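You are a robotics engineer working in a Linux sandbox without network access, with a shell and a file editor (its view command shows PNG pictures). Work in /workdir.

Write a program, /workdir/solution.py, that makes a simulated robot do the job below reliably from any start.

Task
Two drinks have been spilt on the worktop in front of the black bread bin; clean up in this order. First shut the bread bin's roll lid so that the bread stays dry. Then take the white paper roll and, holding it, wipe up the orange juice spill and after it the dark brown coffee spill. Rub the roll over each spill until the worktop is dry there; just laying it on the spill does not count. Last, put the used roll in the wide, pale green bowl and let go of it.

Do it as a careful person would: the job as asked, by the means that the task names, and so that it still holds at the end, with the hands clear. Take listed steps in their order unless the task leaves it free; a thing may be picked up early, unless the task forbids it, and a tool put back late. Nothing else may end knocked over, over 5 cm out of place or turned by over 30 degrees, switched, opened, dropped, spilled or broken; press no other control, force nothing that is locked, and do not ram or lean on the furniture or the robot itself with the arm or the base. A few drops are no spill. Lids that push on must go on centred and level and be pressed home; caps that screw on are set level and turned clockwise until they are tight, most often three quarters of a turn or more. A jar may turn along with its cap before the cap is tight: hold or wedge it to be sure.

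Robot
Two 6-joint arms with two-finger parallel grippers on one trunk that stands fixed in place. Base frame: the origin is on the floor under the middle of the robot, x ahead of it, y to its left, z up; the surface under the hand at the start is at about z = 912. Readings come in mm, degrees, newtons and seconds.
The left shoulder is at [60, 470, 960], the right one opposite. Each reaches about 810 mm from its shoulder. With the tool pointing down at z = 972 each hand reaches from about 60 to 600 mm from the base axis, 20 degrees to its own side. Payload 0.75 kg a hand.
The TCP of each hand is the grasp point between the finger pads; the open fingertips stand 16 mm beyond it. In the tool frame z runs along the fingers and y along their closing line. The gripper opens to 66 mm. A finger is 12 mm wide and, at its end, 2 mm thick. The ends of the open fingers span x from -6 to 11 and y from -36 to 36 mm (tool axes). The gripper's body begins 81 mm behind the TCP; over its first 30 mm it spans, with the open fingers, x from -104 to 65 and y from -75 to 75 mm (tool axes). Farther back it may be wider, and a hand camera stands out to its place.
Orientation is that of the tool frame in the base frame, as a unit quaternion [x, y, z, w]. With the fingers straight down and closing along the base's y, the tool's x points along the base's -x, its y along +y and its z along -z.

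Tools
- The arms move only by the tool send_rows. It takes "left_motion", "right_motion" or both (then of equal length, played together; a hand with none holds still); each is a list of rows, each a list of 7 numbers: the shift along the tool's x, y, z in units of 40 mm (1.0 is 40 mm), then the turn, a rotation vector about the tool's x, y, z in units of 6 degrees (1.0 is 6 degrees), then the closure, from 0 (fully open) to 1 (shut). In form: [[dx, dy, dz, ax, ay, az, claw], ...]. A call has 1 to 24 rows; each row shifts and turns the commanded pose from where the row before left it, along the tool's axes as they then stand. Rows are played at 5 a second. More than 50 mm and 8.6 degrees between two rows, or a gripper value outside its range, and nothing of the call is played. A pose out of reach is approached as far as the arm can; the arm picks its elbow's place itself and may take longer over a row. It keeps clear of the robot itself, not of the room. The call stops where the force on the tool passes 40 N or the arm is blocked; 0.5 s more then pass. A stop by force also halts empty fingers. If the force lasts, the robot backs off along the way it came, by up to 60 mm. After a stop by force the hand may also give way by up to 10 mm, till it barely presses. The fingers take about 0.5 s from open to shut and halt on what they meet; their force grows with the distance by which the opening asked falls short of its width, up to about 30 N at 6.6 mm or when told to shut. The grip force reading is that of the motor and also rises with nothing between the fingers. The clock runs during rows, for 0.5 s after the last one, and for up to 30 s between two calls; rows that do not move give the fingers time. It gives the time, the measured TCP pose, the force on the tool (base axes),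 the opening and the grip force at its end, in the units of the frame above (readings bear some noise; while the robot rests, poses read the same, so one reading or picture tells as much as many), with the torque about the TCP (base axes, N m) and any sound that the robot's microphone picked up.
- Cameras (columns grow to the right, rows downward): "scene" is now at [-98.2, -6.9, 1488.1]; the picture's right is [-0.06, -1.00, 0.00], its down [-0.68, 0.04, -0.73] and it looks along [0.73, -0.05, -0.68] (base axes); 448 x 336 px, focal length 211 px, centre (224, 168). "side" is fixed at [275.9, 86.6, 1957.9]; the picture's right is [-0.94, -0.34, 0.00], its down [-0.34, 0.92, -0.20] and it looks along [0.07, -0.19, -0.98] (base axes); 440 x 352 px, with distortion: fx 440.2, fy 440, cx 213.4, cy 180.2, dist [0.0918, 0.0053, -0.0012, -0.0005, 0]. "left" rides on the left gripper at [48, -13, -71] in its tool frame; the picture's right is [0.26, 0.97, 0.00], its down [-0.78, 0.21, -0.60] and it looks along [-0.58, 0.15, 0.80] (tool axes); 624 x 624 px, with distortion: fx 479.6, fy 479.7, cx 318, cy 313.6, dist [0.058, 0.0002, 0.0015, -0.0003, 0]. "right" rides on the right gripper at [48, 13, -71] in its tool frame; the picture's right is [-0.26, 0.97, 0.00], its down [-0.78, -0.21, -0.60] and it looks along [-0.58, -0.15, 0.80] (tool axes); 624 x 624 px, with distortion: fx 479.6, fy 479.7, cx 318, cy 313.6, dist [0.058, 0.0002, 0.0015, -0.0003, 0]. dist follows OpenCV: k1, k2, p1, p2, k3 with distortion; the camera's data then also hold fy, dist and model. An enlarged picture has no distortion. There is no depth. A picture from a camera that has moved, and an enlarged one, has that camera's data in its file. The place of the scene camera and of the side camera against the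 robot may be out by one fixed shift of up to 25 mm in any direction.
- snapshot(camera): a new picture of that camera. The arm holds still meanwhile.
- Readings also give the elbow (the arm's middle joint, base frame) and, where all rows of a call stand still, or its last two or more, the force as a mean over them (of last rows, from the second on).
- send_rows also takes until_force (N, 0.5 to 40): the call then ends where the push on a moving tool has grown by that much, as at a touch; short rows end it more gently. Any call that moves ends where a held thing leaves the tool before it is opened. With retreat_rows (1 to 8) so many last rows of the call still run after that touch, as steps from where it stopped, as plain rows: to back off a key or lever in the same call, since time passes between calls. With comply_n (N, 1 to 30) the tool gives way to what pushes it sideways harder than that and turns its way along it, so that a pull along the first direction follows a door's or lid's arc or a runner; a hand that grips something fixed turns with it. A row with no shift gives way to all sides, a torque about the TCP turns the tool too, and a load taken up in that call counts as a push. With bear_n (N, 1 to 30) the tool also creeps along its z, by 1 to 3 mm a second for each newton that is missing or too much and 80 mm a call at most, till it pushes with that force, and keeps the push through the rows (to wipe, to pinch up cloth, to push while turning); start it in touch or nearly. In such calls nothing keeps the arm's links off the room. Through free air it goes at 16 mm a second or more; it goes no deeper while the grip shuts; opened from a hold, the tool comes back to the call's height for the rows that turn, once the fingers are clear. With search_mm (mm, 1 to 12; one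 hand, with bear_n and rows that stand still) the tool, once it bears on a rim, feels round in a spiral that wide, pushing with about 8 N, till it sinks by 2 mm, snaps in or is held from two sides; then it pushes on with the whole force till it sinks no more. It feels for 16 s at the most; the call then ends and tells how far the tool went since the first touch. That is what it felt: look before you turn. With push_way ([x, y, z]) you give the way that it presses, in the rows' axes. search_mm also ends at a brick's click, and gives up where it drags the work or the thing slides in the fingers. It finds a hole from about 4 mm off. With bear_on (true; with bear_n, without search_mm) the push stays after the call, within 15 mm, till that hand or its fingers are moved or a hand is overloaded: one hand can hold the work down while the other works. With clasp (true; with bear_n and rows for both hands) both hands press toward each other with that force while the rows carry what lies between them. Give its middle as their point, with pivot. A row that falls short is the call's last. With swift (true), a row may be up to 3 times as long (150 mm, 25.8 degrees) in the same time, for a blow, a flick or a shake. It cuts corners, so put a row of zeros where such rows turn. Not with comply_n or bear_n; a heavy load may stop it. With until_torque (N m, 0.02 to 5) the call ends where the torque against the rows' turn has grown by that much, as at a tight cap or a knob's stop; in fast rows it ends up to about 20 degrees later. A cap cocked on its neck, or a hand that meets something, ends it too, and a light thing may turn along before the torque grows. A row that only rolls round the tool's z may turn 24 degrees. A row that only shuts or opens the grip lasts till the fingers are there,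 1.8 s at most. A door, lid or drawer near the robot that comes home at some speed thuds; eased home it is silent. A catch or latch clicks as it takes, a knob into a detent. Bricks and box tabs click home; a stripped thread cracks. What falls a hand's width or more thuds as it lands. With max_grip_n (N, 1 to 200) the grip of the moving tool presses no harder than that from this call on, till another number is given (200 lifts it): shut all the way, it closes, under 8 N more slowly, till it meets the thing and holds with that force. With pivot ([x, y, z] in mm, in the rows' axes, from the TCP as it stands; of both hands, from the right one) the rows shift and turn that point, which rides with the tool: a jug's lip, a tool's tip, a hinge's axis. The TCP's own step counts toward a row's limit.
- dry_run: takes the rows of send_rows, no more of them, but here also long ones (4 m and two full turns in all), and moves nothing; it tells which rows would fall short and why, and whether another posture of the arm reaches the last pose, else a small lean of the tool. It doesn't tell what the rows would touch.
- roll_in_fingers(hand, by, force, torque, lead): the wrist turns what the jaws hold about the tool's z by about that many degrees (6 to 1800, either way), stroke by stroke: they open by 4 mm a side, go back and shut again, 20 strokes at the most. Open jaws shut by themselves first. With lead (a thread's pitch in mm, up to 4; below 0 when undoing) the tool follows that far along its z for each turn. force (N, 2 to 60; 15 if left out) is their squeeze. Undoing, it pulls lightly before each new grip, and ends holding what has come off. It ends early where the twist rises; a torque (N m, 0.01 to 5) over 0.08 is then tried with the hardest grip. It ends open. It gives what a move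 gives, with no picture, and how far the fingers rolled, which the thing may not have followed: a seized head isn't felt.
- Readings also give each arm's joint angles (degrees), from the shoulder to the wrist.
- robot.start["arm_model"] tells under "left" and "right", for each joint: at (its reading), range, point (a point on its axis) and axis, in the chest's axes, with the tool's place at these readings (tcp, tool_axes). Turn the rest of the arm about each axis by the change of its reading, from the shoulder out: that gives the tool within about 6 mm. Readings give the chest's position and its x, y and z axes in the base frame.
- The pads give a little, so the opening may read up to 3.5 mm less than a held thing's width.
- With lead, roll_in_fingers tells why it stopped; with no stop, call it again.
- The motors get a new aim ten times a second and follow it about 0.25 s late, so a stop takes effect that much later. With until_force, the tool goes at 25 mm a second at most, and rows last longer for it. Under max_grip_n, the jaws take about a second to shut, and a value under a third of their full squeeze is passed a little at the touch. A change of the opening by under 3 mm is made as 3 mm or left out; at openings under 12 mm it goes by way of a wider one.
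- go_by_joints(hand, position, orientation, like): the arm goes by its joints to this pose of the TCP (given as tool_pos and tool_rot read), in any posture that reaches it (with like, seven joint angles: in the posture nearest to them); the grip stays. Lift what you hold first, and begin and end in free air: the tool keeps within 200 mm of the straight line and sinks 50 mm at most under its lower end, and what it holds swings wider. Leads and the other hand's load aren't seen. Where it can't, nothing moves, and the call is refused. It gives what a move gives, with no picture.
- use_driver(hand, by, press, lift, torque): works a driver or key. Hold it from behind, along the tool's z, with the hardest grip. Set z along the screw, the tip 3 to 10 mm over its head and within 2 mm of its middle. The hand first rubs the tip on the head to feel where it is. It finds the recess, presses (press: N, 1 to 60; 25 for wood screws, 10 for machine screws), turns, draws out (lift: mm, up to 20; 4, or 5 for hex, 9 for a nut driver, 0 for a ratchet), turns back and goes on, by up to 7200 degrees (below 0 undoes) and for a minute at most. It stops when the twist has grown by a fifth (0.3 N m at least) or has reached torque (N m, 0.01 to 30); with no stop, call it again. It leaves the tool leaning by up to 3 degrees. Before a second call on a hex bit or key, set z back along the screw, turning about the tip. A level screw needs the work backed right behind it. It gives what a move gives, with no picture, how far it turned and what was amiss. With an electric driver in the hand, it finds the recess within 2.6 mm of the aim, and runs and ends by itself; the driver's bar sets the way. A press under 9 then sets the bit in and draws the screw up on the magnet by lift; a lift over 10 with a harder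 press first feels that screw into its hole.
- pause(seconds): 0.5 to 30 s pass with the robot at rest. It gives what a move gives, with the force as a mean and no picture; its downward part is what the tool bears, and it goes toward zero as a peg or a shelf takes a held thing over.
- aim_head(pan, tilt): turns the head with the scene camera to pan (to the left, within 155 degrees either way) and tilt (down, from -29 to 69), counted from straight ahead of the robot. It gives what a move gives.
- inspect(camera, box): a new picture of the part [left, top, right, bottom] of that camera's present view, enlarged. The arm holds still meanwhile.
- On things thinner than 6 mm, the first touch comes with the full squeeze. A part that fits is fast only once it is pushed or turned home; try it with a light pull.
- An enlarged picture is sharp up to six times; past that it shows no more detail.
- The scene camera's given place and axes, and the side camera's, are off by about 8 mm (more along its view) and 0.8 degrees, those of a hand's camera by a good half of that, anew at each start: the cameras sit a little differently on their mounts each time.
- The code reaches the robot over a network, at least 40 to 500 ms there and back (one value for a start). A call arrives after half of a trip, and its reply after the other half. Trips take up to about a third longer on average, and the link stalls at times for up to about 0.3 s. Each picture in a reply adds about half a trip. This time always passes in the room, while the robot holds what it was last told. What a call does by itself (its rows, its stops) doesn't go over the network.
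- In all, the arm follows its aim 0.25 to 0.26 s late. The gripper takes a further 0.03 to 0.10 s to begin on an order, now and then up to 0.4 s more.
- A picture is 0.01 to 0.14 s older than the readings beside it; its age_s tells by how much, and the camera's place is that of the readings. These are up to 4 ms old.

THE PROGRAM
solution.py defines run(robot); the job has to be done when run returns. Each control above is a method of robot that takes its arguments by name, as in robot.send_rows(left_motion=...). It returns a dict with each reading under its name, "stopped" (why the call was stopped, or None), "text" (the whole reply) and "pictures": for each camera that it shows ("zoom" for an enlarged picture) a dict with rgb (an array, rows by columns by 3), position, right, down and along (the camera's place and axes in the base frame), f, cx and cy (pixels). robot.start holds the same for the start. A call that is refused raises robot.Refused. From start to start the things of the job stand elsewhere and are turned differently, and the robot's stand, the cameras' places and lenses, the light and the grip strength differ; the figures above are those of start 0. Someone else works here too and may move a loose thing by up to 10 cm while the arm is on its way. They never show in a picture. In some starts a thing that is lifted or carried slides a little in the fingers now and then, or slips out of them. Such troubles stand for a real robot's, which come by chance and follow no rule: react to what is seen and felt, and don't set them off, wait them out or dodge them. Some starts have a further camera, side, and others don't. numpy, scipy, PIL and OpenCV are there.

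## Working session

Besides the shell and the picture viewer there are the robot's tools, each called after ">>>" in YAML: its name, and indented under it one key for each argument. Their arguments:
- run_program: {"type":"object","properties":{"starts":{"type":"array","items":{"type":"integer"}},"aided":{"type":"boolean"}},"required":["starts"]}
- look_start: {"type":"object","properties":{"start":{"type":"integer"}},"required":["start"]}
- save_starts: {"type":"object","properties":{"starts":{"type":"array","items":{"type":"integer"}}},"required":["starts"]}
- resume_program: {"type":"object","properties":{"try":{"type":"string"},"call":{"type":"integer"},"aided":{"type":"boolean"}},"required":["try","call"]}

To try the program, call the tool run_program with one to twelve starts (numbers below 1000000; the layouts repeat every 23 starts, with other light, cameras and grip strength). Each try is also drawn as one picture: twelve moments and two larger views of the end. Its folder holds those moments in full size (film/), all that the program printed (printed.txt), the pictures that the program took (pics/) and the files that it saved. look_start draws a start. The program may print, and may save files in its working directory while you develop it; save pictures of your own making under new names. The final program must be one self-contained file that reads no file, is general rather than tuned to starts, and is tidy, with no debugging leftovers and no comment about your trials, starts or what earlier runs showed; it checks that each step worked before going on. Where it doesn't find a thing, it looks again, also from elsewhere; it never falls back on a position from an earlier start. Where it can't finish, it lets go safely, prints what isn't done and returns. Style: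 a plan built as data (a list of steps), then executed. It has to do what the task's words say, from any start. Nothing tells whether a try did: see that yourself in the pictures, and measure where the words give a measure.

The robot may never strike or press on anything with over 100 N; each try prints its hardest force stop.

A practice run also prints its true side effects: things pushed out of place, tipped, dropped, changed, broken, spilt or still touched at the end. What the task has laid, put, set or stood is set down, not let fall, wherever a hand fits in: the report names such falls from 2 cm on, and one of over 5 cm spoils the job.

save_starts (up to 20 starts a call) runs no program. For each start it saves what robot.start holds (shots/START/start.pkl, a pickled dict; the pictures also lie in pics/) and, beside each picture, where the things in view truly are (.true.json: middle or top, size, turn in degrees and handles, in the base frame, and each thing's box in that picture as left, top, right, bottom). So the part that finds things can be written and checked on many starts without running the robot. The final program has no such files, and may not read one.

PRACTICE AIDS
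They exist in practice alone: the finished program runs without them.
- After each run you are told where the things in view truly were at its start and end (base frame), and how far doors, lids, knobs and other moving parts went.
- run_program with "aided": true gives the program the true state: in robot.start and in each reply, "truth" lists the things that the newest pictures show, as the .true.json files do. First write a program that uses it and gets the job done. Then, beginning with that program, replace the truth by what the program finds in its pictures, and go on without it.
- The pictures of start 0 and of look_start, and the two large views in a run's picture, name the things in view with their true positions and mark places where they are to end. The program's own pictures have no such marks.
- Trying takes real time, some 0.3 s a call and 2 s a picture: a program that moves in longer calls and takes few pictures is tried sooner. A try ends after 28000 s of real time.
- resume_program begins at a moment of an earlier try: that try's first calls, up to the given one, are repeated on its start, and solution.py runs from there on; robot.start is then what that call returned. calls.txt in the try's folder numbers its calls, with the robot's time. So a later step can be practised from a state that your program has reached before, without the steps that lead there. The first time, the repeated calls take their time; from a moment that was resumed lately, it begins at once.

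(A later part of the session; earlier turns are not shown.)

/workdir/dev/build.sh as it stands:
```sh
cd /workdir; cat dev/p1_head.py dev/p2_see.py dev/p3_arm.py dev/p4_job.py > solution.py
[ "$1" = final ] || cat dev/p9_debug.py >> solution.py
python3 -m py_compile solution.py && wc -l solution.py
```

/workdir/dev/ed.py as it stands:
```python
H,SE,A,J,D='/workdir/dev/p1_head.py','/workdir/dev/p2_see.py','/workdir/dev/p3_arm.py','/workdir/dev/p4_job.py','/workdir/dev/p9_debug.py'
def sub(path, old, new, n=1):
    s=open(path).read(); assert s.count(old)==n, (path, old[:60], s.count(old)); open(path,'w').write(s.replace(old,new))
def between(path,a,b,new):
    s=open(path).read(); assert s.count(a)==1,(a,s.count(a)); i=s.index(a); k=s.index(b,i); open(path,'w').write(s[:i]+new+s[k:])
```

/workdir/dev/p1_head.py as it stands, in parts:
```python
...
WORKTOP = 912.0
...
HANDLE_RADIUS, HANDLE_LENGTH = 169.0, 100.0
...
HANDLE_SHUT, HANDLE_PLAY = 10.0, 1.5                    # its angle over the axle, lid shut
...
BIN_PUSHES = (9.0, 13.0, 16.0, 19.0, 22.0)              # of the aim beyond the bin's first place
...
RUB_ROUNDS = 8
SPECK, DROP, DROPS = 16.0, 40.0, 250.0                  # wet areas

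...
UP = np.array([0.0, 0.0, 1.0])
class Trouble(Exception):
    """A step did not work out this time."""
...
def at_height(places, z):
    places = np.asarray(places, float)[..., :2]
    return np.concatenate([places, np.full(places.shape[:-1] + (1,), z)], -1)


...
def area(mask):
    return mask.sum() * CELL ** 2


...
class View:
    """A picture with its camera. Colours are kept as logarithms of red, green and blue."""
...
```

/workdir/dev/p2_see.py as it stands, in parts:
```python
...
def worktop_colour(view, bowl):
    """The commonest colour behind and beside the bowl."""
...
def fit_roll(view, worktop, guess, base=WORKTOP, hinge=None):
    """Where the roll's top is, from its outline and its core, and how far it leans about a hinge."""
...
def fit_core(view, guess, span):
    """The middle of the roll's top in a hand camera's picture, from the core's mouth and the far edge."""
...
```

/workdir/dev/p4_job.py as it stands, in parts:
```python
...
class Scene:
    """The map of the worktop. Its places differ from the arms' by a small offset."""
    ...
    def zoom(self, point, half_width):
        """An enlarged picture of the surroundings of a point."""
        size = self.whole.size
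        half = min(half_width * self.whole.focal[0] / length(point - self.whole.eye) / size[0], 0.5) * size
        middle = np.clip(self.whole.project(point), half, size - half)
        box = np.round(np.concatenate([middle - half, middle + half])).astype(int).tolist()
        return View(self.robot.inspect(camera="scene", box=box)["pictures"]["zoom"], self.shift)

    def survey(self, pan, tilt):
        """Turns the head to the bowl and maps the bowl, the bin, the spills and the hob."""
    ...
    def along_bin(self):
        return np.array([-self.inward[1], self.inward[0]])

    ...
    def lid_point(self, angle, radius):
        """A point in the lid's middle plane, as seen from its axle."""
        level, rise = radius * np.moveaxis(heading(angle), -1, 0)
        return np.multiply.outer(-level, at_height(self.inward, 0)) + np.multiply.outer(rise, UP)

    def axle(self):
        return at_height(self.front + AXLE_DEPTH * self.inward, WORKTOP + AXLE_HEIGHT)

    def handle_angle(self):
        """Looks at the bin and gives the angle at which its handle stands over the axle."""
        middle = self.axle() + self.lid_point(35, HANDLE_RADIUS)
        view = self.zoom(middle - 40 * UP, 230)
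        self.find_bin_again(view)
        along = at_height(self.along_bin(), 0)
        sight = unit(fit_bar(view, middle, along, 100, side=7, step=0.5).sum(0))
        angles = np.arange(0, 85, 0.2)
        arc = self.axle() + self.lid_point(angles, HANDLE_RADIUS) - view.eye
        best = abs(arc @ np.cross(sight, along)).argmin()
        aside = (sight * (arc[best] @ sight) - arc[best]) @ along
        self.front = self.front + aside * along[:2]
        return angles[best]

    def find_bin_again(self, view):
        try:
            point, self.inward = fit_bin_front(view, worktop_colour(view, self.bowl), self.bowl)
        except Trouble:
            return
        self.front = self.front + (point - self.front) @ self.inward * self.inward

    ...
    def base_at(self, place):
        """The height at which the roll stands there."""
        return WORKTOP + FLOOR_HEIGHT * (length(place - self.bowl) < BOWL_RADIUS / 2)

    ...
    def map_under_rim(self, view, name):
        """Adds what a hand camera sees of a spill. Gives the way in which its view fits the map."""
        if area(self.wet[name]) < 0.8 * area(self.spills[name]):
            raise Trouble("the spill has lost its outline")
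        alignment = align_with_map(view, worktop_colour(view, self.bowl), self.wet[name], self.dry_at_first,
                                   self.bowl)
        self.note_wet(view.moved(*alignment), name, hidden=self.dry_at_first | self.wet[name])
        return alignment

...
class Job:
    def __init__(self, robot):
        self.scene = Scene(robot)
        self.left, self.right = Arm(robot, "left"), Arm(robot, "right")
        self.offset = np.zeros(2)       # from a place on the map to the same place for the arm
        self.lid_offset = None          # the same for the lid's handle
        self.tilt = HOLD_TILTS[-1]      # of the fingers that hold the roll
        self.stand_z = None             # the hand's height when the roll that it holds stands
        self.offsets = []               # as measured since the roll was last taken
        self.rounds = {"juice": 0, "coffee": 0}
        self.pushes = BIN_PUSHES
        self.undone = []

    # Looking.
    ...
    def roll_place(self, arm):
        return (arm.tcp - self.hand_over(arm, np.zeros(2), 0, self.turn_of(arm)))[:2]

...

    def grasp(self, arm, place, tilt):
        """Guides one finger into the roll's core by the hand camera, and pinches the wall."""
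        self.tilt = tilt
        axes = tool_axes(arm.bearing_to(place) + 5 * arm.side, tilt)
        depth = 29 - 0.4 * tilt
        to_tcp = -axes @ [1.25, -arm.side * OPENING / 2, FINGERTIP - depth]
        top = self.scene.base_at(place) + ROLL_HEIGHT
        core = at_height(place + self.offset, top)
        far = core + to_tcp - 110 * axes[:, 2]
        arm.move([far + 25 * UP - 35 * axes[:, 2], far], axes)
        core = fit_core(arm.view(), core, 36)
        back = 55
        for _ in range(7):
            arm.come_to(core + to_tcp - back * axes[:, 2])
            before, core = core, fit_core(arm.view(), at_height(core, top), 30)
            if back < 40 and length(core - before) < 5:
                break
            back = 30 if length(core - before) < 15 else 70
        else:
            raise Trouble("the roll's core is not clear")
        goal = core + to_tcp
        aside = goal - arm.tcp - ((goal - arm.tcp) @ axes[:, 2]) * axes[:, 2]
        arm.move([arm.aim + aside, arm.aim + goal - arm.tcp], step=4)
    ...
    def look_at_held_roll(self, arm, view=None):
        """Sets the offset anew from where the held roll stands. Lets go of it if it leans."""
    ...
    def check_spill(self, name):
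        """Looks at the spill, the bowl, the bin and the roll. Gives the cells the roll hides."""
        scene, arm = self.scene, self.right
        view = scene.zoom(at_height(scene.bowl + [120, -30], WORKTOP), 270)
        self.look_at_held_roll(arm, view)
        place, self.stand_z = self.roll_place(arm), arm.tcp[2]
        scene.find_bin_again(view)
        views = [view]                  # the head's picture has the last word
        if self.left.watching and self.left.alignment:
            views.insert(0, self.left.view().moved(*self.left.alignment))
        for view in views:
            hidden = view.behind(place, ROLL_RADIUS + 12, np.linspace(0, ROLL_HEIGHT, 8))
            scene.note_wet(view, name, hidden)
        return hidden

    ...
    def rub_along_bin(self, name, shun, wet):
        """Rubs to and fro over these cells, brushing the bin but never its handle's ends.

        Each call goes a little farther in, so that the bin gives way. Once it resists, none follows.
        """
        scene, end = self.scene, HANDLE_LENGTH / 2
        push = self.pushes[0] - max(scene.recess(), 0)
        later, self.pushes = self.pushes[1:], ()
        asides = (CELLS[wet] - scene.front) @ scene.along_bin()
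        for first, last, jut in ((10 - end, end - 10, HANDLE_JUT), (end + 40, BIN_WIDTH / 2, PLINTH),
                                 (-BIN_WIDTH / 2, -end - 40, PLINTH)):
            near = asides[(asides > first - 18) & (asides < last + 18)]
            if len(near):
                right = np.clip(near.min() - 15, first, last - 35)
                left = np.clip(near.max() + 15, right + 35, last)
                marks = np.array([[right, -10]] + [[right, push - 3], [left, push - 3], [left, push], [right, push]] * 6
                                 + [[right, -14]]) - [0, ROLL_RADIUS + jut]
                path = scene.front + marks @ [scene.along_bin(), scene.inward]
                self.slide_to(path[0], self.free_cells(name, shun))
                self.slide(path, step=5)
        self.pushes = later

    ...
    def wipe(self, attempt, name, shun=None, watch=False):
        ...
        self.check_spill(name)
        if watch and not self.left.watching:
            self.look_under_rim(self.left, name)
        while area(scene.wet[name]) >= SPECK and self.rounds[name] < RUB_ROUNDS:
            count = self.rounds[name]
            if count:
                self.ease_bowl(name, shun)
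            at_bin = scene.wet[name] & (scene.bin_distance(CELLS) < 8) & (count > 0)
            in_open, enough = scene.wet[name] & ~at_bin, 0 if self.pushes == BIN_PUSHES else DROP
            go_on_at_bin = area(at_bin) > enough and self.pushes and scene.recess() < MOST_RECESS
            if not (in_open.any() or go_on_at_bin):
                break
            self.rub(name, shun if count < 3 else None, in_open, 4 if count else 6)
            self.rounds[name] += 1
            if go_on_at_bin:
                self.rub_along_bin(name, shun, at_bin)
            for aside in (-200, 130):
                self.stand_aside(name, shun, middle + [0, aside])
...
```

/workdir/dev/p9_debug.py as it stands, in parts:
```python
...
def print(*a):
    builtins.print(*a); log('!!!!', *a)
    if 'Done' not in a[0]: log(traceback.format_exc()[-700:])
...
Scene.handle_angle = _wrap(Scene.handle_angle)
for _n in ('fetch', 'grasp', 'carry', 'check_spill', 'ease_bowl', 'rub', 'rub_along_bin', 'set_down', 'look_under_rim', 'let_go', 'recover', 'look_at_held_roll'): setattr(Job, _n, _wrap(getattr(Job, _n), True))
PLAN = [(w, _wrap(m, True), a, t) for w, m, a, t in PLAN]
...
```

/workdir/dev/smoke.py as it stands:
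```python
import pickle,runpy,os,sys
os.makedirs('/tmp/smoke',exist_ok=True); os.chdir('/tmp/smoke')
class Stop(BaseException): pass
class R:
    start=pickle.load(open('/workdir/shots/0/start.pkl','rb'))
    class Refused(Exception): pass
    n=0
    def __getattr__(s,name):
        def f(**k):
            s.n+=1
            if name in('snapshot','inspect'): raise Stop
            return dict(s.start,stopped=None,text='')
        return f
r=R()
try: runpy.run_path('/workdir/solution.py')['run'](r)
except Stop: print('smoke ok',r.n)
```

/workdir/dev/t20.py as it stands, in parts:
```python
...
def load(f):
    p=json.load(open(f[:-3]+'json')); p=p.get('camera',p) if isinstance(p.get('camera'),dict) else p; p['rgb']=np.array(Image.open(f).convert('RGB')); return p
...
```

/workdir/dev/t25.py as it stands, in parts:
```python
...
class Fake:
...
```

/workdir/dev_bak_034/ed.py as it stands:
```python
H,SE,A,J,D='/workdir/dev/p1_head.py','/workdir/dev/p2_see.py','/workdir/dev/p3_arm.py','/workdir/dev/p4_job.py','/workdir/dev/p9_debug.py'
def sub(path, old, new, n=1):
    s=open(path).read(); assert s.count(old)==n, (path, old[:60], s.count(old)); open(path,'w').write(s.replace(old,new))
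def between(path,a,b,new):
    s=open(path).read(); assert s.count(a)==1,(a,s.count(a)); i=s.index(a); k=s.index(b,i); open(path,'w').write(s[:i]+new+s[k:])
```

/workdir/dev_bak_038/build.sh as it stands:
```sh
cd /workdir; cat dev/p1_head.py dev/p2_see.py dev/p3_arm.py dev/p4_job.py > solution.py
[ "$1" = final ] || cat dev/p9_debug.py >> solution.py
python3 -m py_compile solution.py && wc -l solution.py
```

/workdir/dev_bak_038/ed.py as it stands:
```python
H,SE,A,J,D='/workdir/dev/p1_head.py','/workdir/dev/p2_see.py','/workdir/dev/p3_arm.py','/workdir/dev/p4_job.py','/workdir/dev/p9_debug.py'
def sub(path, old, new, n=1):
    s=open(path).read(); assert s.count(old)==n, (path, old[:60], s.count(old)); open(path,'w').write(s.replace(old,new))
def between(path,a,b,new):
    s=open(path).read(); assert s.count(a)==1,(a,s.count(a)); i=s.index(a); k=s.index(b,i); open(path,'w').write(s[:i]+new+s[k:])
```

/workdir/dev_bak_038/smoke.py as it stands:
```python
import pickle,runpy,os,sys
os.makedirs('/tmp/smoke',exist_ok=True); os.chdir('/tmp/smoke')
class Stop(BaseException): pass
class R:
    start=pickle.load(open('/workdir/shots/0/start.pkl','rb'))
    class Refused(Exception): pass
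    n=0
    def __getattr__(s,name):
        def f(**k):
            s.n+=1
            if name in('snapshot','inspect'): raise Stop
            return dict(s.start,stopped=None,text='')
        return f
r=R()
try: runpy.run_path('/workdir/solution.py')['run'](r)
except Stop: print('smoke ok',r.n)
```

```bash
cd /workdir/dev && cat > e42.py <<'E'
from ed import *
sub(H,'SPECK, DROP, DROPS = 16.0, 40.0, 250.0                  # wet areas','SPECK, DROP, SMEAR, DROPS = 16.0, 40.0, 150.0, 250.0    # wet areas')
sub(J,'''        middle = self.axle() + self.lid_point(35, HANDLE_RADIUS)
        view = self.zoom(middle - 40 * UP, 230)
        self.find_bin_again(view)
        along = at_height(self.along_bin(), 0)
        sight =''','''        view = self.zoom(self.axle() + self.lid_point(35, HANDLE_RADIUS) - 40 * UP, 230)
        self.find_bin_again(view)
        angle, aside = self.fit_handle(view)
        self.front = self.front + aside * self.along_bin()
        return angle

    def fit_handle(self, view):
        """The handle's angle over the axle in a picture, and how far left of the map's it is."""
        middle, along = self.axle() + self.lid_point(35, HANDLE_RADIUS), at_height(self.along_bin(), 0)
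        sight =''')
sub(J,'''        aside = (sight * (arc[best] @ sight) - arc[best]) @ along
        self.front = self.front + aside * along[:2]
        return angles[best]
''','''        return angles[best], (sight * (arc[best] @ sight) - arc[best]) @ along

    def lid_has_risen(self, view):
        try:
            return self.fit_handle(view)[0] > HANDLE_SHUT + HANDLE_PLAY / 2
        except Trouble:
            return False
''')
sub(J,'''            raise Trouble("the spill has lost its outline")
''','''            raise Trouble("the spill has lost its outline")
        if view.dazzled:
            raise Trouble("the hand camera is dazzled")
''')
sub(J,'''        self.pushes = BIN_PUSHES
''','''        self.pushes = BIN_PUSHES
        self.tolerated = 0.0            # the wet area that is not worth brushing the bin for
''')
sub(J,'''        later, self.pushes = self.pushes[1:], ()
''','''        later, self.pushes, self.tolerated = self.pushes[1:], (), max(self.tolerated, DROP)
''')
sub(J,'''            in_open, enough = scene.wet[name] & ~at_bin, 0 if self.pushes == BIN_PUSHES else DROP
            go_on_at_bin = area(at_bin) > enough and''','''            in_open = scene.wet[name] & ~at_bin
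            go_on_at_bin = area(at_bin) > self.tolerated and''')
sub(J,'''        self.look_at_held_roll(arm, view)
        place, self.stand_z = self.roll_place(arm), arm.tcp[2]
        scene.find_bin_again(view)
''','''        scene.find_bin_again(view)
        if scene.lid_has_risen(view):
            self.tolerated = SMEAR
        self.look_at_held_roll(arm, view)
        place, self.stand_z = self.roll_place(arm), arm.tcp[2]
''')
sub(J,'''    def grasp(self, arm, place, tilt):''','''    def sight_core(self, arm, guess, span):
        """Where a hand's camera sees the roll's core. If it is dazzled, the head camera stands in."""
        scene, view = self.scene, arm.view()
        if not view.dazzled:
            return fit_core(view, guess, span)
        place = guess[:2] - self.offset
        view = scene.zoom(at_height((place + scene.bowl) / 2, WORKTOP + 40), 280)
        place, _ = fit_roll(view, worktop_colour(view, scene.bowl), place, scene.base_at(place))
        return at_height(place + self.offset, guess[2])

    def grasp(self, arm, place, tilt):''')
sub(J,'core = fit_core(arm.view(), core, 36)','core = self.sight_core(arm, core, 36)')
sub(J,'fit_core(arm.view(), at_height(core, top), 30)','self.sight_core(arm, at_height(core, top), 30)')
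E
python3 e42.py; cat > t42.py <<'E'
from t25 import *
def go(d):
    r=Fake(d); s=Scene(r); s.survey(0,0); s.handle_angle()
    z=sorted(glob.glob(d+'/pics/*zoom.png')); out=''
    for f in z[3:]:
        v=View(load(f),s.shift); s.find_bin_again(v)
        try: a=s.fit_handle(v)[0]; out+='.' if a<10.75 else f' {a:.0f} '
        except Trouble: out+='x'
    return d[-3:]+' '+out
if __name__=='__main__':
    from multiprocessing import Pool
    ds=[d for p in sys.argv[1:] for d in sorted(glob.glob('/workdir/runs/%s_*'%p)) if '153' not in d]
    print('\n'.join(Pool(6).map(go,ds)))
    import heapq
    sh=[(round(float(np.mean(np.asarray(Image.open(f).convert('RGB')).min(-1)>248)),2),f.split('/')[3],f[-13:-4]) for f in glob.glob('/workdir/runs/03[0489]_*/pics/*t.png') if '153' not in f]
    print(heapq.nlargest(6,sh))
E
python3 t42.py 038 039
```

```text
128 ..x......................
129 ..x......................
134 ..x............xxxxx.....
137 ..x...........xx...xxxx......
138 ..x.............. 13  13  13  13  13  13 xxxxxxx 13  13 ..
139 ..x........................
140 ..x...........xxx 13 xxxxxxx 13  13 ..
141 ..x..............xxxx......
142 ..x.................xxxx......
143 ..x...................xxxxxx....
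144 ..x.......... 11  13  15 xxxxxxx 15  16 ..
145 ..x......... 12  12  12  12  12  16  16  16  16  17 xxxxxxx 16  18 ..
146 ..x.....................
147 ..x.........................
148 ..x.......... 12  12  12 xx 12  12  12  11  12 .
149 ..x.x.x..........xxxx.....
150 ..x................xx.xxxx.....
151 ..x........................
152 ..x........................
154 ..x......... 13  13  13  14  14  13  13  13  13  14  13  13  13  13  13  13  13  13  13  13  13  13  13 .
155 ..x.......................
156 ..x..........xx.............
157 ...x......................
[(0.15, '038_start139', '033_right'), (0.15, '034_start134', '039_right'), (0.13, '038_start139', '037_right'), (0.1, '038_start134', '042_right'), (0.1, '030_start117', '047_right'), (0.09, '038_start139', '017_right')]
```

```bash
cd /workdir/dev && cat > e43.py <<'E'
from ed import *
sub(J,'''        if not view.dazzled:
            return fit_core(view, guess, span)
        place = guess''','''        try:
            return fit_core(view, guess, span)
        except Trouble:
            if not view.dazzled:
                raise
        place = guess''')
sub(D,"for _n in ('fetch',","for _n in ('sight_core', 'fetch',")
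E
python3 e43.py; cd .. && bash dev/build.sh && python3 dev/smoke.py
```

```text
1278 solution.py
smoke ok 4
```

>>> run_program:
  starts: [153,730,204,733,710,590,144,145]

```text
start 153: the program ran to its end; ended at 487 s after 191 calls; force stops 0; side effects: none; picture: runs/045_start153/film.png
truly, at the start (base frame, mm): bread bin roll middle [772.0, -175.0, 1076.0], turned to 48.0 degrees (shut 0.0, open 68.0); toilet roll middle [477.0, 29.0, 962.0], turned 103.0 degrees; pasta bowl4 top [340.0, -170.0, 919.0], turned 0.0 degrees; checked tea towel middle [368.0, 390.0, 982.0], its own corners [[377.0, 264.0, 931.0], [393.0, 476.0, 920.0], [349.0, 515.0, 969.0], [361.0, 284.0, 941.0]], 25% lying open; pasta bowl middle [340.0, -170.0, 935.0], turned 0.0 degrees; food tub middle [485.0, 463.0, 978.0], turned 0.0 degrees; food tub middle [485.0, 465.0, 961.0], turned 0.0 degrees; glass middle [538.0, 303.0, 978.0], turned 0.0 degrees; dish rack middle [577.0, 395.0, 976.0], turned 0.0 degrees; mixing bowl middle [650.0, 467.0, 983.0], turned 0.0 degrees; dish brush middle [677.0, 645.0, 1030.0], turned 1.0 degrees; washing machine program dial middle [241.0, -66.0, 776.0], turned to -0.0 degrees (shut 0.0, open 315.0); bowl middle [650.0, 322.0, 964.0], turned 0.0 degrees
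truly, at the end (base frame, mm): bread bin roll middle [673.0, -173.0, 1037.0], turned to -0.0 degrees (shut 0.0, open 68.0); toilet roll middle [326.0, -168.0, 969.0], turned 98.0 degrees; pasta bowl4 top [323.0, -169.0, 919.0], turned 1.0 degrees; checked tea towel middle [368.0, 390.0, 982.0], its own corners [[377.0, 264.0, 931.0], [393.0, 476.0, 920.0], [349.0, 515.0, 969.0], [361.0, 284.0, 941.0]], 25% lying open; food tub middle [485.0, 463.0, 978.0], turned 0.0 degrees; food tub middle [485.0, 465.0, 961.0], turned 0.0 degrees; glass middle [538.0, 303.0, 978.0], turned 0.0 degrees; dish rack middle [577.0, 395.0, 976.0], turned 0.0 degrees; pasta bowl middle [323.0, -169.0, 935.0], turned 1.0 degrees; mixing bowl middle [650.0, 467.0, 983.0], turned 0.0 degrees; oven function knob middle [268.0, -550.0, 788.0], turned to 0.0 degrees (shut 0.0, open 270.0); large frying pan middle [592.0, -530.0, 954.0], turned 154.0 degrees; dish brush middle [677.0, 645.0, 1030.0], turned 1.0 degrees; bowl middle [650.0, 322.0, 964.0], turned 0.0 degrees
truly, parts that move: bread bin roll turns from 0 (shut) to 68 (open) degrees: 48 at the start, -0 to 48 on the way, -0 at the end; washing machine program dial turns from 0 (shut) to 315 (open) degrees: -0 at the start, -0 to -0 on the way, -0 at the end; oven function knob turns from 0 (shut) to 270 (open) degrees: 0 at the start, 0 to 0 on the way, 0 at the end; washing machine start button slides from 0 (shut) to 2 (open) mm: -0 at the start, -0 to -0 on the way, -0 at the end; oven temperature knob turns from 0 (shut) to 260 (open) degrees: 0 at the start, 0 to 0 on the way, 0 at the end; washing machine power button slides from 0 (shut) to 2 (open) mm: -0 at the start, -0 to -0 on the way, -0 at the end; left wall socket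 switch turns from -7 (shut) to 7 (open) degrees: 7 at the start, 7 to 7 on the way, 7 at the end; washing machine soap drawer slides from 0 (shut) to 200 (open) mm: 0 at the start, 0 to 0 on the way, 0 at the end
Done.

start 730: the program ran to its end; ended at 455 s after 173 calls; force stops 0; side effects: none; picture: runs/045_start730/film.png
truly, at the start (base frame, mm): bread bin roll middle [822.0, -175.0, 1076.0], turned to 48.0 degrees (shut 0.0, open 68.0); toilet roll middle [474.0, 48.0, 962.0], turned 3.0 degrees; pasta bowl4 top [390.0, -170.0, 919.0], turned 0.0 degrees; checked tea towel middle [418.0, 390.0, 982.0], its own corners [[427.0, 264.0, 931.0], [443.0, 476.0, 920.0], [399.0, 515.0, 969.0], [411.0, 284.0, 941.0]], 25% lying open; pasta bowl middle [390.0, -170.0, 935.0], turned 0.0 degrees; food tub middle [535.0, 463.0, 978.0], turned 0.0 degrees; food tub middle [535.0, 465.0, 961.0], turned 0.0 degrees; glass middle [588.0, 303.0, 978.0], turned 0.0 degrees; washing machine program dial middle [291.0, -66.0, 776.0], turned to -0.0 degrees (shut 0.0, open 315.0); dish rack middle [627.0, 395.0, 976.0], turned 0.0 degrees; washing machine power button middle [299.0, -289.0, 776.0], slid to -0.0 (shut 0.0, open 2.0); mixing bowl middle [700.0, 467.0, 983.0], turned 0.0 degrees
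truly, at the end (base frame, mm): bread bin roll middle [728.0, -170.0, 1037.0], turned to -0.0 degrees (shut 0.0, open 68.0); toilet roll middle [373.0, -151.0, 969.0], turned -27.0 degrees; pasta bowl4 top [377.0, -154.0, 919.0], turned 1.0 degrees; checked tea towel middle [418.0, 390.0, 982.0], its own corners [[427.0, 264.0, 931.0], [443.0, 476.0, 920.0], [399.0, 515.0, 969.0], [411.0, 284.0, 941.0]], 25% lying open; food tub middle [535.0, 463.0, 978.0], turned 0.0 degrees; food tub middle [535.0, 465.0, 961.0], turned 0.0 degrees; glass middle [588.0, 303.0, 978.0], turned 0.0 degrees; oven function knob middle [318.0, -550.0, 788.0], turned to 0.0 degrees (shut 0.0, open 270.0); pasta bowl middle [377.0, -154.0, 935.0], turned 1.0 degrees; dish rack middle [627.0, 395.0, 976.0], turned 0.0 degrees; mixing bowl middle [700.0, 467.0, 983.0], turned 0.0 degrees
truly, parts that move: bread bin roll turns from 0 (shut) to 68 (open) degrees: 48 at the start, -0 to 48 on the way, -0 at the end; washing machine program dial turns from 0 (shut) to 315 (open) degrees: -0 at the start, -0 to -0 on the way, -0 at the end; washing machine power button slides from 0 (shut) to 2 (open) mm: -0 at the start, -0 to -0 on the way, -0 at the end; oven function knob turns from 0 (shut) to 270 (open) degrees: 0 at the start, 0 to 0 on the way, 0 at the end; washing machine start button slides from 0 (shut) to 2 (open) mm: -0 at the start, -0 to -0 on the way, -0 at the end; oven temperature knob turns from 0 (shut) to 260 (open) degrees: 0 at the start, 0 to 0 on the way, 0 at the end; left wall socket switch turns from -7 (shut) to 7 (open) degrees: 7 at the start, 7 to 7 on the way, 7 at the end; right wall socket switch turns from -7 (shut) to 7 (open) degrees: 7 at the start,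 7 to 7 on the way, 7 at the end
Done.

start 204: the program ran to its end; ended at 430 s after 163 calls; force stops 0; side effects: none; picture: runs/045_start204/film.png
truly, at the start (base frame, mm): bread bin roll middle [772.0, -175.0, 1076.0], turned to 48.0 degrees (shut 0.0, open 68.0); toilet roll middle [455.0, 27.0, 962.0], turned 175.0 degrees; pasta bowl4 top [340.0, -170.0, 919.0], turned 0.0 degrees; checked tea towel middle [368.0, 390.0, 982.0], its own corners [[377.0, 264.0, 931.0], [393.0, 476.0, 920.0], [349.0, 515.0, 969.0], [361.0, 284.0, 941.0]], 25% lying open; pasta bowl middle [340.0, -170.0, 935.0], turned 0.0 degrees; food tub middle [485.0, 463.0, 978.0], turned 0.0 degrees; food tub middle [485.0, 465.0, 961.0], turned 0.0 degrees; glass middle [538.0, 303.0, 978.0], turned 0.0 degrees; dish rack middle [577.0, 395.0, 976.0], turned 0.0 degrees; mixing bowl middle [650.0, 467.0, 983.0], turned 0.0 degrees; dish brush middle [677.0, 645.0, 1030.0], turned 1.0 degrees; bowl middle [650.0, 322.0, 964.0], turned 0.0 degrees; washing machine program dial middle [241.0, -66.0, 776.0], turned to -0.0 degrees (shut 0.0, open 315.0)
truly, at the end (base frame, mm): bread bin roll middle [679.0, -170.0, 1037.0], turned to -0.0 degrees (shut 0.0, open 68.0); toilet roll middle [330.0, -146.0, 971.0], turned 156.0 degrees; pasta bowl4 top [325.0, -151.0, 919.0], turned 0.0 degrees; checked tea towel middle [368.0, 390.0, 982.0], its own corners [[377.0, 264.0, 931.0], [393.0, 476.0, 920.0], [349.0, 515.0, 969.0], [361.0, 284.0, 941.0]], 25% lying open; food tub middle [485.0, 463.0, 978.0], turned 0.0 degrees; food tub middle [485.0, 465.0, 961.0], turned 0.0 degrees; glass middle [538.0, 303.0, 978.0], turned 0.0 degrees; dish rack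 middle [577.0, 395.0, 976.0], turned 0.0 degrees; mixing bowl middle [650.0, 467.0, 983.0], turned 0.0 degrees; oven function knob middle [268.0, -550.0, 788.0], turned to 0.0 degrees (shut 0.0, open 270.0); pasta bowl middle [325.0, -151.0, 935.0], turned 0.0 degrees; large frying pan middle [592.0, -530.0, 954.0], turned 154.0 degrees; dish brush middle [677.0, 645.0, 1030.0], turned 1.0 degrees; bowl middle [650.0, 322.0, 964.0], turned 0.0 degrees
truly, parts that move: bread bin roll turns from 0 (shut) to 68 (open) degrees: 48 at the start, -0 to 48 on the way, -0 at the end; washing machine program dial turns from 0 (shut) to 315 (open) degrees: -0 at the start, -0 to -0 on the way, -0 at the end; oven function knob turns from 0 (shut) to 270 (open) degrees: 0 at the start, 0 to 0 on the way, 0 at the end; washing machine start button slides from 0 (shut) to 2 (open) mm: -0 at the start, -0 to -0 on the way, -0 at the end; washing machine power button slides from 0 (shut) to 2 (open) mm: -0 at the start, -0 to -0 on the way, -0 at the end; oven temperature knob turns from 0 (shut) to 260 (open) degrees: 0 at the start, 0 to 0 on the way, 0 at the end; left wall socket switch turns from -7 (shut) to 7 (open) degrees: 7 at the start, 7 to 7 on the way, 7 at the end; washing machine soap drawer slides from 0 (shut) to 200 (open) mm: 0 at the start, 0 to 0 on the way, 0 at the end
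Done.

start 733: the program ran to its end; ended at 513 s after 238 calls; force stops 1, the hardest at 40 N; side effects: none; picture: runs/045_start733/film.png
truly, at the start (base frame, mm): bread bin roll middle [772.0, -175.0, 1076.0], turned to 48.0 degrees (shut 0.0, open 68.0); toilet roll middle [455.0, 27.0, 962.0], turned 175.0 degrees; pasta bowl4 top [340.0, -170.0, 919.0], turned 0.0 degrees; checked tea towel middle [368.0, 390.0, 982.0], its own corners [[377.0, 264.0, 931.0], [393.0, 476.0, 920.0], [349.0, 515.0, 969.0], [361.0, 284.0, 941.0]], 25% lying open; pasta bowl middle [340.0, -170.0, 935.0], turned 0.0 degrees; food tub middle [485.0, 463.0, 978.0], turned 0.0 degrees; food tub middle [485.0, 465.0, 961.0], turned 0.0 degrees; glass middle [538.0, 303.0, 978.0], turned 0.0 degrees; dish rack middle [577.0, 395.0, 976.0], turned 0.0 degrees; mixing bowl middle [650.0, 467.0, 983.0], turned 0.0 degrees; dish brush middle [677.0, 645.0, 1030.0], turned 1.0 degrees; bowl middle [650.0, 322.0, 964.0], turned 0.0 degrees; washing machine program dial middle [241.0, -66.0, 776.0], turned to -0.0 degrees (shut 0.0, open 315.0)
truly, at the end (base frame, mm): bread bin roll middle [673.0, -173.0, 1037.0], turned to -0.0 degrees (shut 0.0, open 68.0); toilet roll middle [326.0, -144.0, 969.0], turned 139.0 degrees; pasta bowl4 top [325.0, -148.0, 919.0], turned 3.0 degrees; checked tea towel middle [368.0, 390.0, 982.0], its own corners [[377.0, 264.0, 931.0], [393.0, 476.0, 920.0], [349.0, 515.0, 969.0], [361.0, 284.0, 941.0]], 25% lying open; food tub middle [485.0, 463.0, 978.0], turned 0.0 degrees; food tub middle [485.0, 465.0, 961.0], turned 0.0 degrees; glass middle [538.0, 303.0, 978.0], turned 0.0 degrees; dish rack middle [577.0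, 395.0, 976.0], turned 0.0 degrees; mixing bowl middle [650.0, 467.0, 983.0], turned 0.0 degrees; oven function knob middle [268.0, -550.0, 788.0], turned to 0.0 degrees (shut 0.0, open 270.0); pasta bowl middle [325.0, -148.0, 935.0], turned 3.0 degrees; large frying pan middle [592.0, -530.0, 954.0], turned 154.0 degrees; dish brush middle [677.0, 645.0, 1030.0], turned 1.0 degrees; bowl middle [650.0, 322.0, 964.0], turned 0.0 degrees
truly, parts that move: bread bin roll turns from 0 (shut) to 68 (open) degrees: 48 at the start, -0 to 48 on the way, -0 at the end; washing machine program dial turns from 0 (shut) to 315 (open) degrees: -0 at the start, -0 to -0 on the way, -0 at the end; oven function knob turns from 0 (shut) to 270 (open) degrees: 0 at the start, 0 to 0 on the way, 0 at the end; washing machine start button slides from 0 (shut) to 2 (open) mm: -0 at the start, -0 to -0 on the way, -0 at the end; washing machine power button slides from 0 (shut) to 2 (open) mm: -0 at the start, -0 to -0 on the way, -0 at the end; oven temperature knob turns from 0 (shut) to 260 (open) degrees: 0 at the start, 0 to 0 on the way, 0 at the end; left wall socket switch turns from -7 (shut) to 7 (open) degrees: 7 at the start, 7 to 7 on the way, 7 at the end; washing machine soap drawer slides from 0 (shut) to 200 (open) mm: 0 at the start, 0 to 0 on the way, 0 at the end
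take the paper roll: the roll's core is not where it was
wipe up the juice: the roll had turned in the fingers
put the roll in the bowl: stopped: stopped in row 1 (right hand): the force on the tool passed its limit at 40 N (the readings are from after the stop); the commanded pose is now the measured one
Done.

start 710: the program ran to its end; ended at 513 s after 197 calls; force stops 0; side effects: none; picture: runs/045_start710/film.png
truly, at the start (base frame, mm): bread bin roll middle [772.0, -175.0, 1076.0], turned to 48.0 degrees (shut 0.0, open 68.0); toilet roll middle [455.0, 27.0, 962.0], turned 175.0 degrees; pasta bowl4 top [340.0, -170.0, 919.0], turned 0.0 degrees; checked tea towel middle [368.0, 390.0, 982.0], its own corners [[377.0, 264.0, 931.0], [393.0, 476.0, 920.0], [349.0, 515.0, 969.0], [361.0, 284.0, 941.0]], 25% lying open; food tub middle [485.0, 463.0, 978.0], turned 0.0 degrees; food tub middle [485.0, 465.0, 961.0], turned 0.0 degrees; pasta bowl middle [340.0, -170.0, 935.0], turned 0.0 degrees; glass middle [538.0, 303.0, 978.0], turned 0.0 degrees; dish rack middle [577.0, 395.0, 976.0], turned 0.0 degrees; mixing bowl middle [650.0, 467.0, 983.0], turned 0.0 degrees; dish brush middle [677.0, 645.0, 1030.0], turned 1.0 degrees; bowl middle [650.0, 322.0, 964.0], turned 0.0 degrees
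truly, at the end (base frame, mm): bread bin roll middle [679.0, -170.0, 1037.0], turned to -0.0 degrees (shut 0.0, open 68.0); toilet roll middle [319.0, -150.0, 969.0], turned 120.0 degrees; pasta bowl4 top [324.0, -149.0, 919.0], turned 3.0 degrees; checked tea towel middle [368.0, 390.0, 982.0], its own corners [[377.0, 264.0, 931.0], [393.0, 476.0, 920.0], [349.0, 515.0, 969.0], [361.0, 284.0, 941.0]], 25% lying open; food tub middle [485.0, 463.0, 978.0], turned 0.0 degrees; food tub middle [485.0, 465.0, 961.0], turned 0.0 degrees; glass middle [538.0, 303.0, 978.0], turned 0.0 degrees; dish rack middle [577.0, 395.0, 976.0], turned 0.0 degrees; mixing bowl middle [650.0, 467.0, 983.0], turned 0.0 degrees; oven function knob middle [268.0, -550.0, 788.0], turned to 0.0 degrees (shut 0.0, open 270.0); pasta bowl middle [324.0, -149.0, 935.0], turned 3.0 degrees; large frying pan middle [592.0, -530.0, 954.0], turned 154.0 degrees; dish brush middle [677.0, 645.0, 1030.0], turned 1.0 degrees; bowl middle [650.0, 322.0, 964.0], turned 0.0 degrees
truly, parts that move: bread bin roll turns from 0 (shut) to 68 (open) degrees: 48 at the start, -0 to 48 on the way, -0 at the end; oven function knob turns from 0 (shut) to 270 (open) degrees: 0 at the start, 0 to 0 on the way, 0 at the end; washing machine start button slides from 0 (shut) to 2 (open) mm: -0 at the start, -0 to -0 on the way, -0 at the end; washing machine power button slides from 0 (shut) to 2 (open) mm: -0 at the start, -0 to -0 on the way, -0 at the end; oven temperature knob turns from 0 (shut) to 260 (open) degrees: 0 at the start, 0 to 0 on the way, 0 at the end; left wall socket switch turns from -7 (shut) to 7 (open) degrees: 7 at the start, 7 to 7 on the way, 7 at the end; washing machine soap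 drawer slides from 0 (shut) to 200 (open) mm: 0 at the start, 0 to 0 on the way, 0 at the end; washing machine program dial turns from 0 (shut) to 315 (open) degrees: -0 at the start, -0 to -0 on the way, -0 at the end
take the paper roll: the roll's core is not where it was
Done.

start 590: the program ran to its end; ended at 513 s after 203 calls; force stops 0; side effects: none; picture: runs/045_start590/film.png
truly, at the start (base frame, mm): bread bin roll middle [772.0, -175.0, 1076.0], turned to 48.0 degrees (shut 0.0, open 68.0); toilet roll middle [477.0, 29.0, 962.0], turned 103.0 degrees; pasta bowl4 top [340.0, -170.0, 919.0], turned 0.0 degrees; checked tea towel middle [368.0, 390.0, 982.0], its own corners [[377.0, 264.0, 931.0], [393.0, 476.0, 920.0], [349.0, 515.0, 969.0], [361.0, 284.0, 941.0]], 25% lying open; pasta bowl middle [340.0, -170.0, 935.0], turned 0.0 degrees; food tub middle [485.0, 463.0, 978.0], turned 0.0 degrees; food tub middle [485.0, 465.0, 961.0], turned 0.0 degrees; glass middle [538.0, 303.0, 978.0], turned 0.0 degrees; dish rack middle [577.0, 395.0, 976.0], turned 0.0 degrees; mixing bowl middle [650.0, 467.0, 983.0], turned 0.0 degrees; dish brush middle [677.0, 645.0, 1030.0], turned 1.0 degrees; washing machine program dial middle [241.0, -66.0, 776.0], turned to -0.0 degrees (shut 0.0, open 315.0); bowl middle [650.0, 322.0, 964.0], turned 0.0 degrees
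truly, at the end (base frame, mm): bread bin roll middle [672.0, -174.0, 1037.0], turned to -0.0 degrees (shut 0.0, open 68.0); toilet roll middle [334.0, -164.0, 972.0], turned 95.0 degrees; pasta bowl4 top [321.0, -165.0, 919.0], turned 0.0 degrees; checked tea towel middle [368.0, 390.0, 982.0], its own corners [[377.0, 264.0, 931.0], [393.0, 476.0, 920.0], [349.0, 515.0, 969.0], [361.0, 284.0, 941.0]], 25% lying open; food tub middle [485.0, 463.0, 978.0], turned 0.0 degrees; food tub middle [485.0, 465.0, 961.0], turned 0.0 degrees; glass middle [538.0, 303.0, 978.0], turned 0.0 degrees; dish rack middle [577.0, 395.0, 976.0], turned 0.0 degrees; pasta bowl middle [321.0, -165.0, 935.0], turned 0.0 degrees; mixing bowl middle [650.0, 467.0, 983.0], turned 0.0 degrees; oven function knob middle [268.0, -550.0, 788.0], turned to 0.0 degrees (shut 0.0, open 270.0); large frying pan middle [592.0, -530.0, 954.0], turned 154.0 degrees; dish brush middle [677.0, 645.0, 1030.0], turned 1.0 degrees; bowl middle [650.0, 322.0, 964.0], turned 0.0 degrees
truly, parts that move: bread bin roll turns from 0 (shut) to 68 (open) degrees: 48 at the start, -0 to 48 on the way, -0 at the end; washing machine program dial turns from 0 (shut) to 315 (open) degrees: -0 at the start, -0 to -0 on the way, -0 at the end; oven function knob turns from 0 (shut) to 270 (open) degrees: 0 at the start, 0 to 0 on the way, 0 at the end; washing machine start button slides from 0 (shut) to 2 (open) mm: -0 at the start, -0 to -0 on the way, -0 at the end; oven temperature knob turns from 0 (shut) to 260 (open) degrees: 0 at the start, 0 to 0 on the way, 0 at the end; washing machine power button slides from 0 (shut) to 2 (open) mm: -0 at the start, -0 to -0 on the way, -0 at the end; left wall socket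 switch turns from -7 (shut) to 7 (open) degrees: 7 at the start, 7 to 7 on the way, 7 at the end; right wall socket switch turns from -7 (shut) to 7 (open) degrees: 7 at the start, 7 to 7 on the way, 7 at the end
take the paper roll: the roll's core is not where it was
Done.

start 144: the program ran to its end; ended at 401 s after 167 calls; force stops 0; side effects: none; picture: runs/045_start144/film.png
truly, at the start (base frame, mm): bread bin roll middle [772.0, -175.0, 1076.0], turned to 48.0 degrees (shut 0.0, open 68.0); toilet roll middle [353.0, 33.0, 962.0], turned 31.0 degrees; pasta bowl4 top [340.0, -170.0, 919.0], turned 0.0 degrees; checked tea towel middle [368.0, 390.0, 982.0], its own corners [[377.0, 264.0, 931.0], [393.0, 476.0, 920.0], [349.0, 515.0, 969.0], [361.0, 284.0, 941.0]], 25% lying open; pasta bowl middle [340.0, -170.0, 935.0], turned 0.0 degrees; food tub middle [485.0, 463.0, 978.0], turned 0.0 degrees; food tub middle [485.0, 465.0, 961.0], turned 0.0 degrees; glass middle [538.0, 303.0, 978.0], turned 0.0 degrees; dish rack middle [577.0, 395.0, 976.0], turned 0.0 degrees; mixing bowl middle [650.0, 467.0, 983.0], turned 0.0 degrees; washing machine power button middle [249.0, -289.0, 776.0], slid to -0.0 (shut 0.0, open 2.0); dish brush middle [677.0, 645.0, 1030.0], turned 1.0 degrees; washing machine start button middle [249.0, -344.0, 776.0], slid to -0.0 (shut 0.0, open 2.0); bowl middle [650.0, 322.0, 964.0], turned 0.0 degrees; washing machine program dial middle [241.0, -66.0, 776.0], turned to -0.0 degrees (shut 0.0, open 315.0)
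truly, at the end (base frame, mm): bread bin roll middle [677.0, -171.0, 1037.0], turned to -0.0 degrees (shut 0.0, open 68.0); toilet roll middle [326.0, -156.0, 969.0], turned 6.0 degrees; pasta bowl4 top [331.0, -157.0, 919.0], turned 2.0 degrees; checked tea towel middle [368.0, 390.0, 982.0], its own corners [[377.0, 264.0, 931.0], [393.0, 476.0, 920.0], [349.0, 515.0, 969.0], [361.0, 284.0, 941.0]], 25% lying open; food tub middle [485.0, 463.0, 978.0], turned 0.0 degrees; food tub middle [485.0, 465.0, 961.0], turned 0.0 degrees; glass middle [538.0, 303.0, 978.0], turned 0.0 degrees; dish rack middle [577.0, 395.0, 976.0], turned 0.0 degrees; mixing bowl middle [650.0, 467.0, 983.0], turned 0.0 degrees; oven function knob middle [268.0, -550.0, 788.0], turned to 0.0 degrees (shut 0.0, open 270.0); pasta bowl middle [331.0, -157.0, 935.0], turned 2.0 degrees; large frying pan middle [592.0, -530.0, 954.0], turned 154.0 degrees; dish brush middle [677.0, 645.0, 1030.0], turned 1.0 degrees; bowl middle [650.0, 322.0, 964.0], turned 0.0 degrees
truly, parts that move: bread bin roll turns from 0 (shut) to 68 (open) degrees: 48 at the start, -0 to 48 on the way, -0 at the end; washing machine power button slides from 0 (shut) to 2 (open) mm: -0 at the start, -0 to -0 on the way, -0 at the end; washing machine start button slides from 0 (shut) to 2 (open) mm: -0 at the start, -0 to -0 on the way, -0 at the end; washing machine program dial turns from 0 (shut) to 315 (open) degrees: -0 at the start, -0 to -0 on the way, -0 at the end; oven function knob turns from 0 (shut) to 270 (open) degrees: 0 at the start, 0 to 0 on the way, 0 at the end; oven temperature knob turns from 0 (shut) to 260 (open) degrees: 0 at the start, 0 to 0 on the way, 0 at the end; left wall socket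 switch turns from -7 (shut) to 7 (open) degrees: 7 at the start, 7 to 7 on the way, 7 at the end; washing machine soap drawer slides from 0 (shut) to 200 (open) mm: 0 at the start, 0 to 0 on the way, 0 at the end
Done.

start 145: the program ran to its end; ended at 483 s after 177 calls; force stops 0; side effects: none; picture: runs/045_start145/film.png
truly, at the start (base frame, mm): bread bin roll middle [772.0, -225.0, 1076.0], turned to 48.0 degrees (shut 0.0, open 68.0); toilet roll middle [428.0, 3.0, 964.0], turned 87.0 degrees; pasta bowl4 top [340.0, -220.0, 919.0], turned 0.0 degrees; checked tea towel middle [368.0, 340.0, 982.0], its own corners [[377.0, 214.0, 931.0], [393.0, 426.0, 920.0], [349.0, 465.0, 969.0], [361.0, 234.0, 941.0]], 25% lying open; pasta bowl middle [340.0, -220.0, 935.0], turned 0.0 degrees; food tub middle [485.0, 413.0, 978.0], turned 0.0 degrees; food tub middle [485.0, 415.0, 961.0], turned 0.0 degrees; glass middle [538.0, 253.0, 978.0], turned 0.0 degrees; dish rack middle [577.0, 345.0, 976.0], turned 0.0 degrees; dish brush middle [677.0, 595.0, 1030.0], turned 1.0 degrees; mixing bowl middle [650.0, 417.0, 983.0], turned 0.0 degrees; washing machine start button middle [249.0, -394.0, 776.0], slid to -0.0 (shut 0.0, open 2.0); bottle brush middle [720.0, 553.0, 1032.0], turned 0.0 degrees
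truly, at the end (base frame, mm): bread bin roll middle [679.0, -220.0, 1037.0], turned to -0.0 degrees (shut 0.0, open 68.0); toilet roll middle [325.0, -200.0, 969.0], turned 46.0 degrees; pasta bowl4 top [328.0, -204.0, 919.0], turned 2.0 degrees; checked tea towel middle [368.0, 340.0, 982.0], its own corners [[377.0, 214.0, 931.0], [393.0, 426.0, 920.0], [349.0, 465.0, 969.0], [361.0, 234.0, 941.0]], 25% lying open; food tub middle [485.0, 413.0, 978.0], turned 0.0 degrees; food tub middle [485.0, 415.0, 961.0], turned 0.0 degrees; pasta bowl middle [328.0, -204.0, 935.0], turned 2.0 degrees; glass middle [538.0, 253.0, 978.0], turned 0.0 degrees; dish rack middle [577.0, 345.0, 976.0], turned 0.0 degrees; dish brush middle [677.0, 595.0, 1030.0], turned 1.0 degrees; mixing bowl middle [650.0, 417.0, 983.0], turned 0.0 degrees; oven function knob middle [268.0, -600.0, 788.0], turned to 0.0 degrees (shut 0.0, open 270.0); large frying pan middle [592.0, -580.0, 954.0], turned 154.0 degrees; bottle brush middle [720.0, 553.0, 1032.0], turned 0.0 degrees
truly, parts that move: bread bin roll turns from 0 (shut) to 68 (open) degrees: 48 at the start, -0 to 48 on the way, -0 at the end; washing machine start button slides from 0 (shut) to 2 (open) mm: -0 at the start, -0 to -0 on the way, -0 at the end; oven function knob turns from 0 (shut) to 270 (open) degrees: 0 at the start, 0 to 0 on the way, 0 at the end; washing machine power button slides from 0 (shut) to 2 (open) mm: -0 at the start, -0 to -0 on the way, -0 at the end; oven temperature knob turns from 0 (shut) to 260 (open) degrees: 0 at the start, 0 to 0 on the way, 0 at the end; left wall socket switch turns from -7 (shut) to 7 (open) degrees: 7 at the start, 7 to 7 on the way, 7 at the end; right wall socket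 switch turns from -7 (shut) to 7 (open) degrees: 7 at the start, 7 to 7 on the way, 7 at the end; washing machine soap drawer slides from 0 (shut) to 200 (open) mm: 0 at the start, 0 to 0 on the way, 0 at the end
take the paper roll: the roll's core is not where it was
Done.
```

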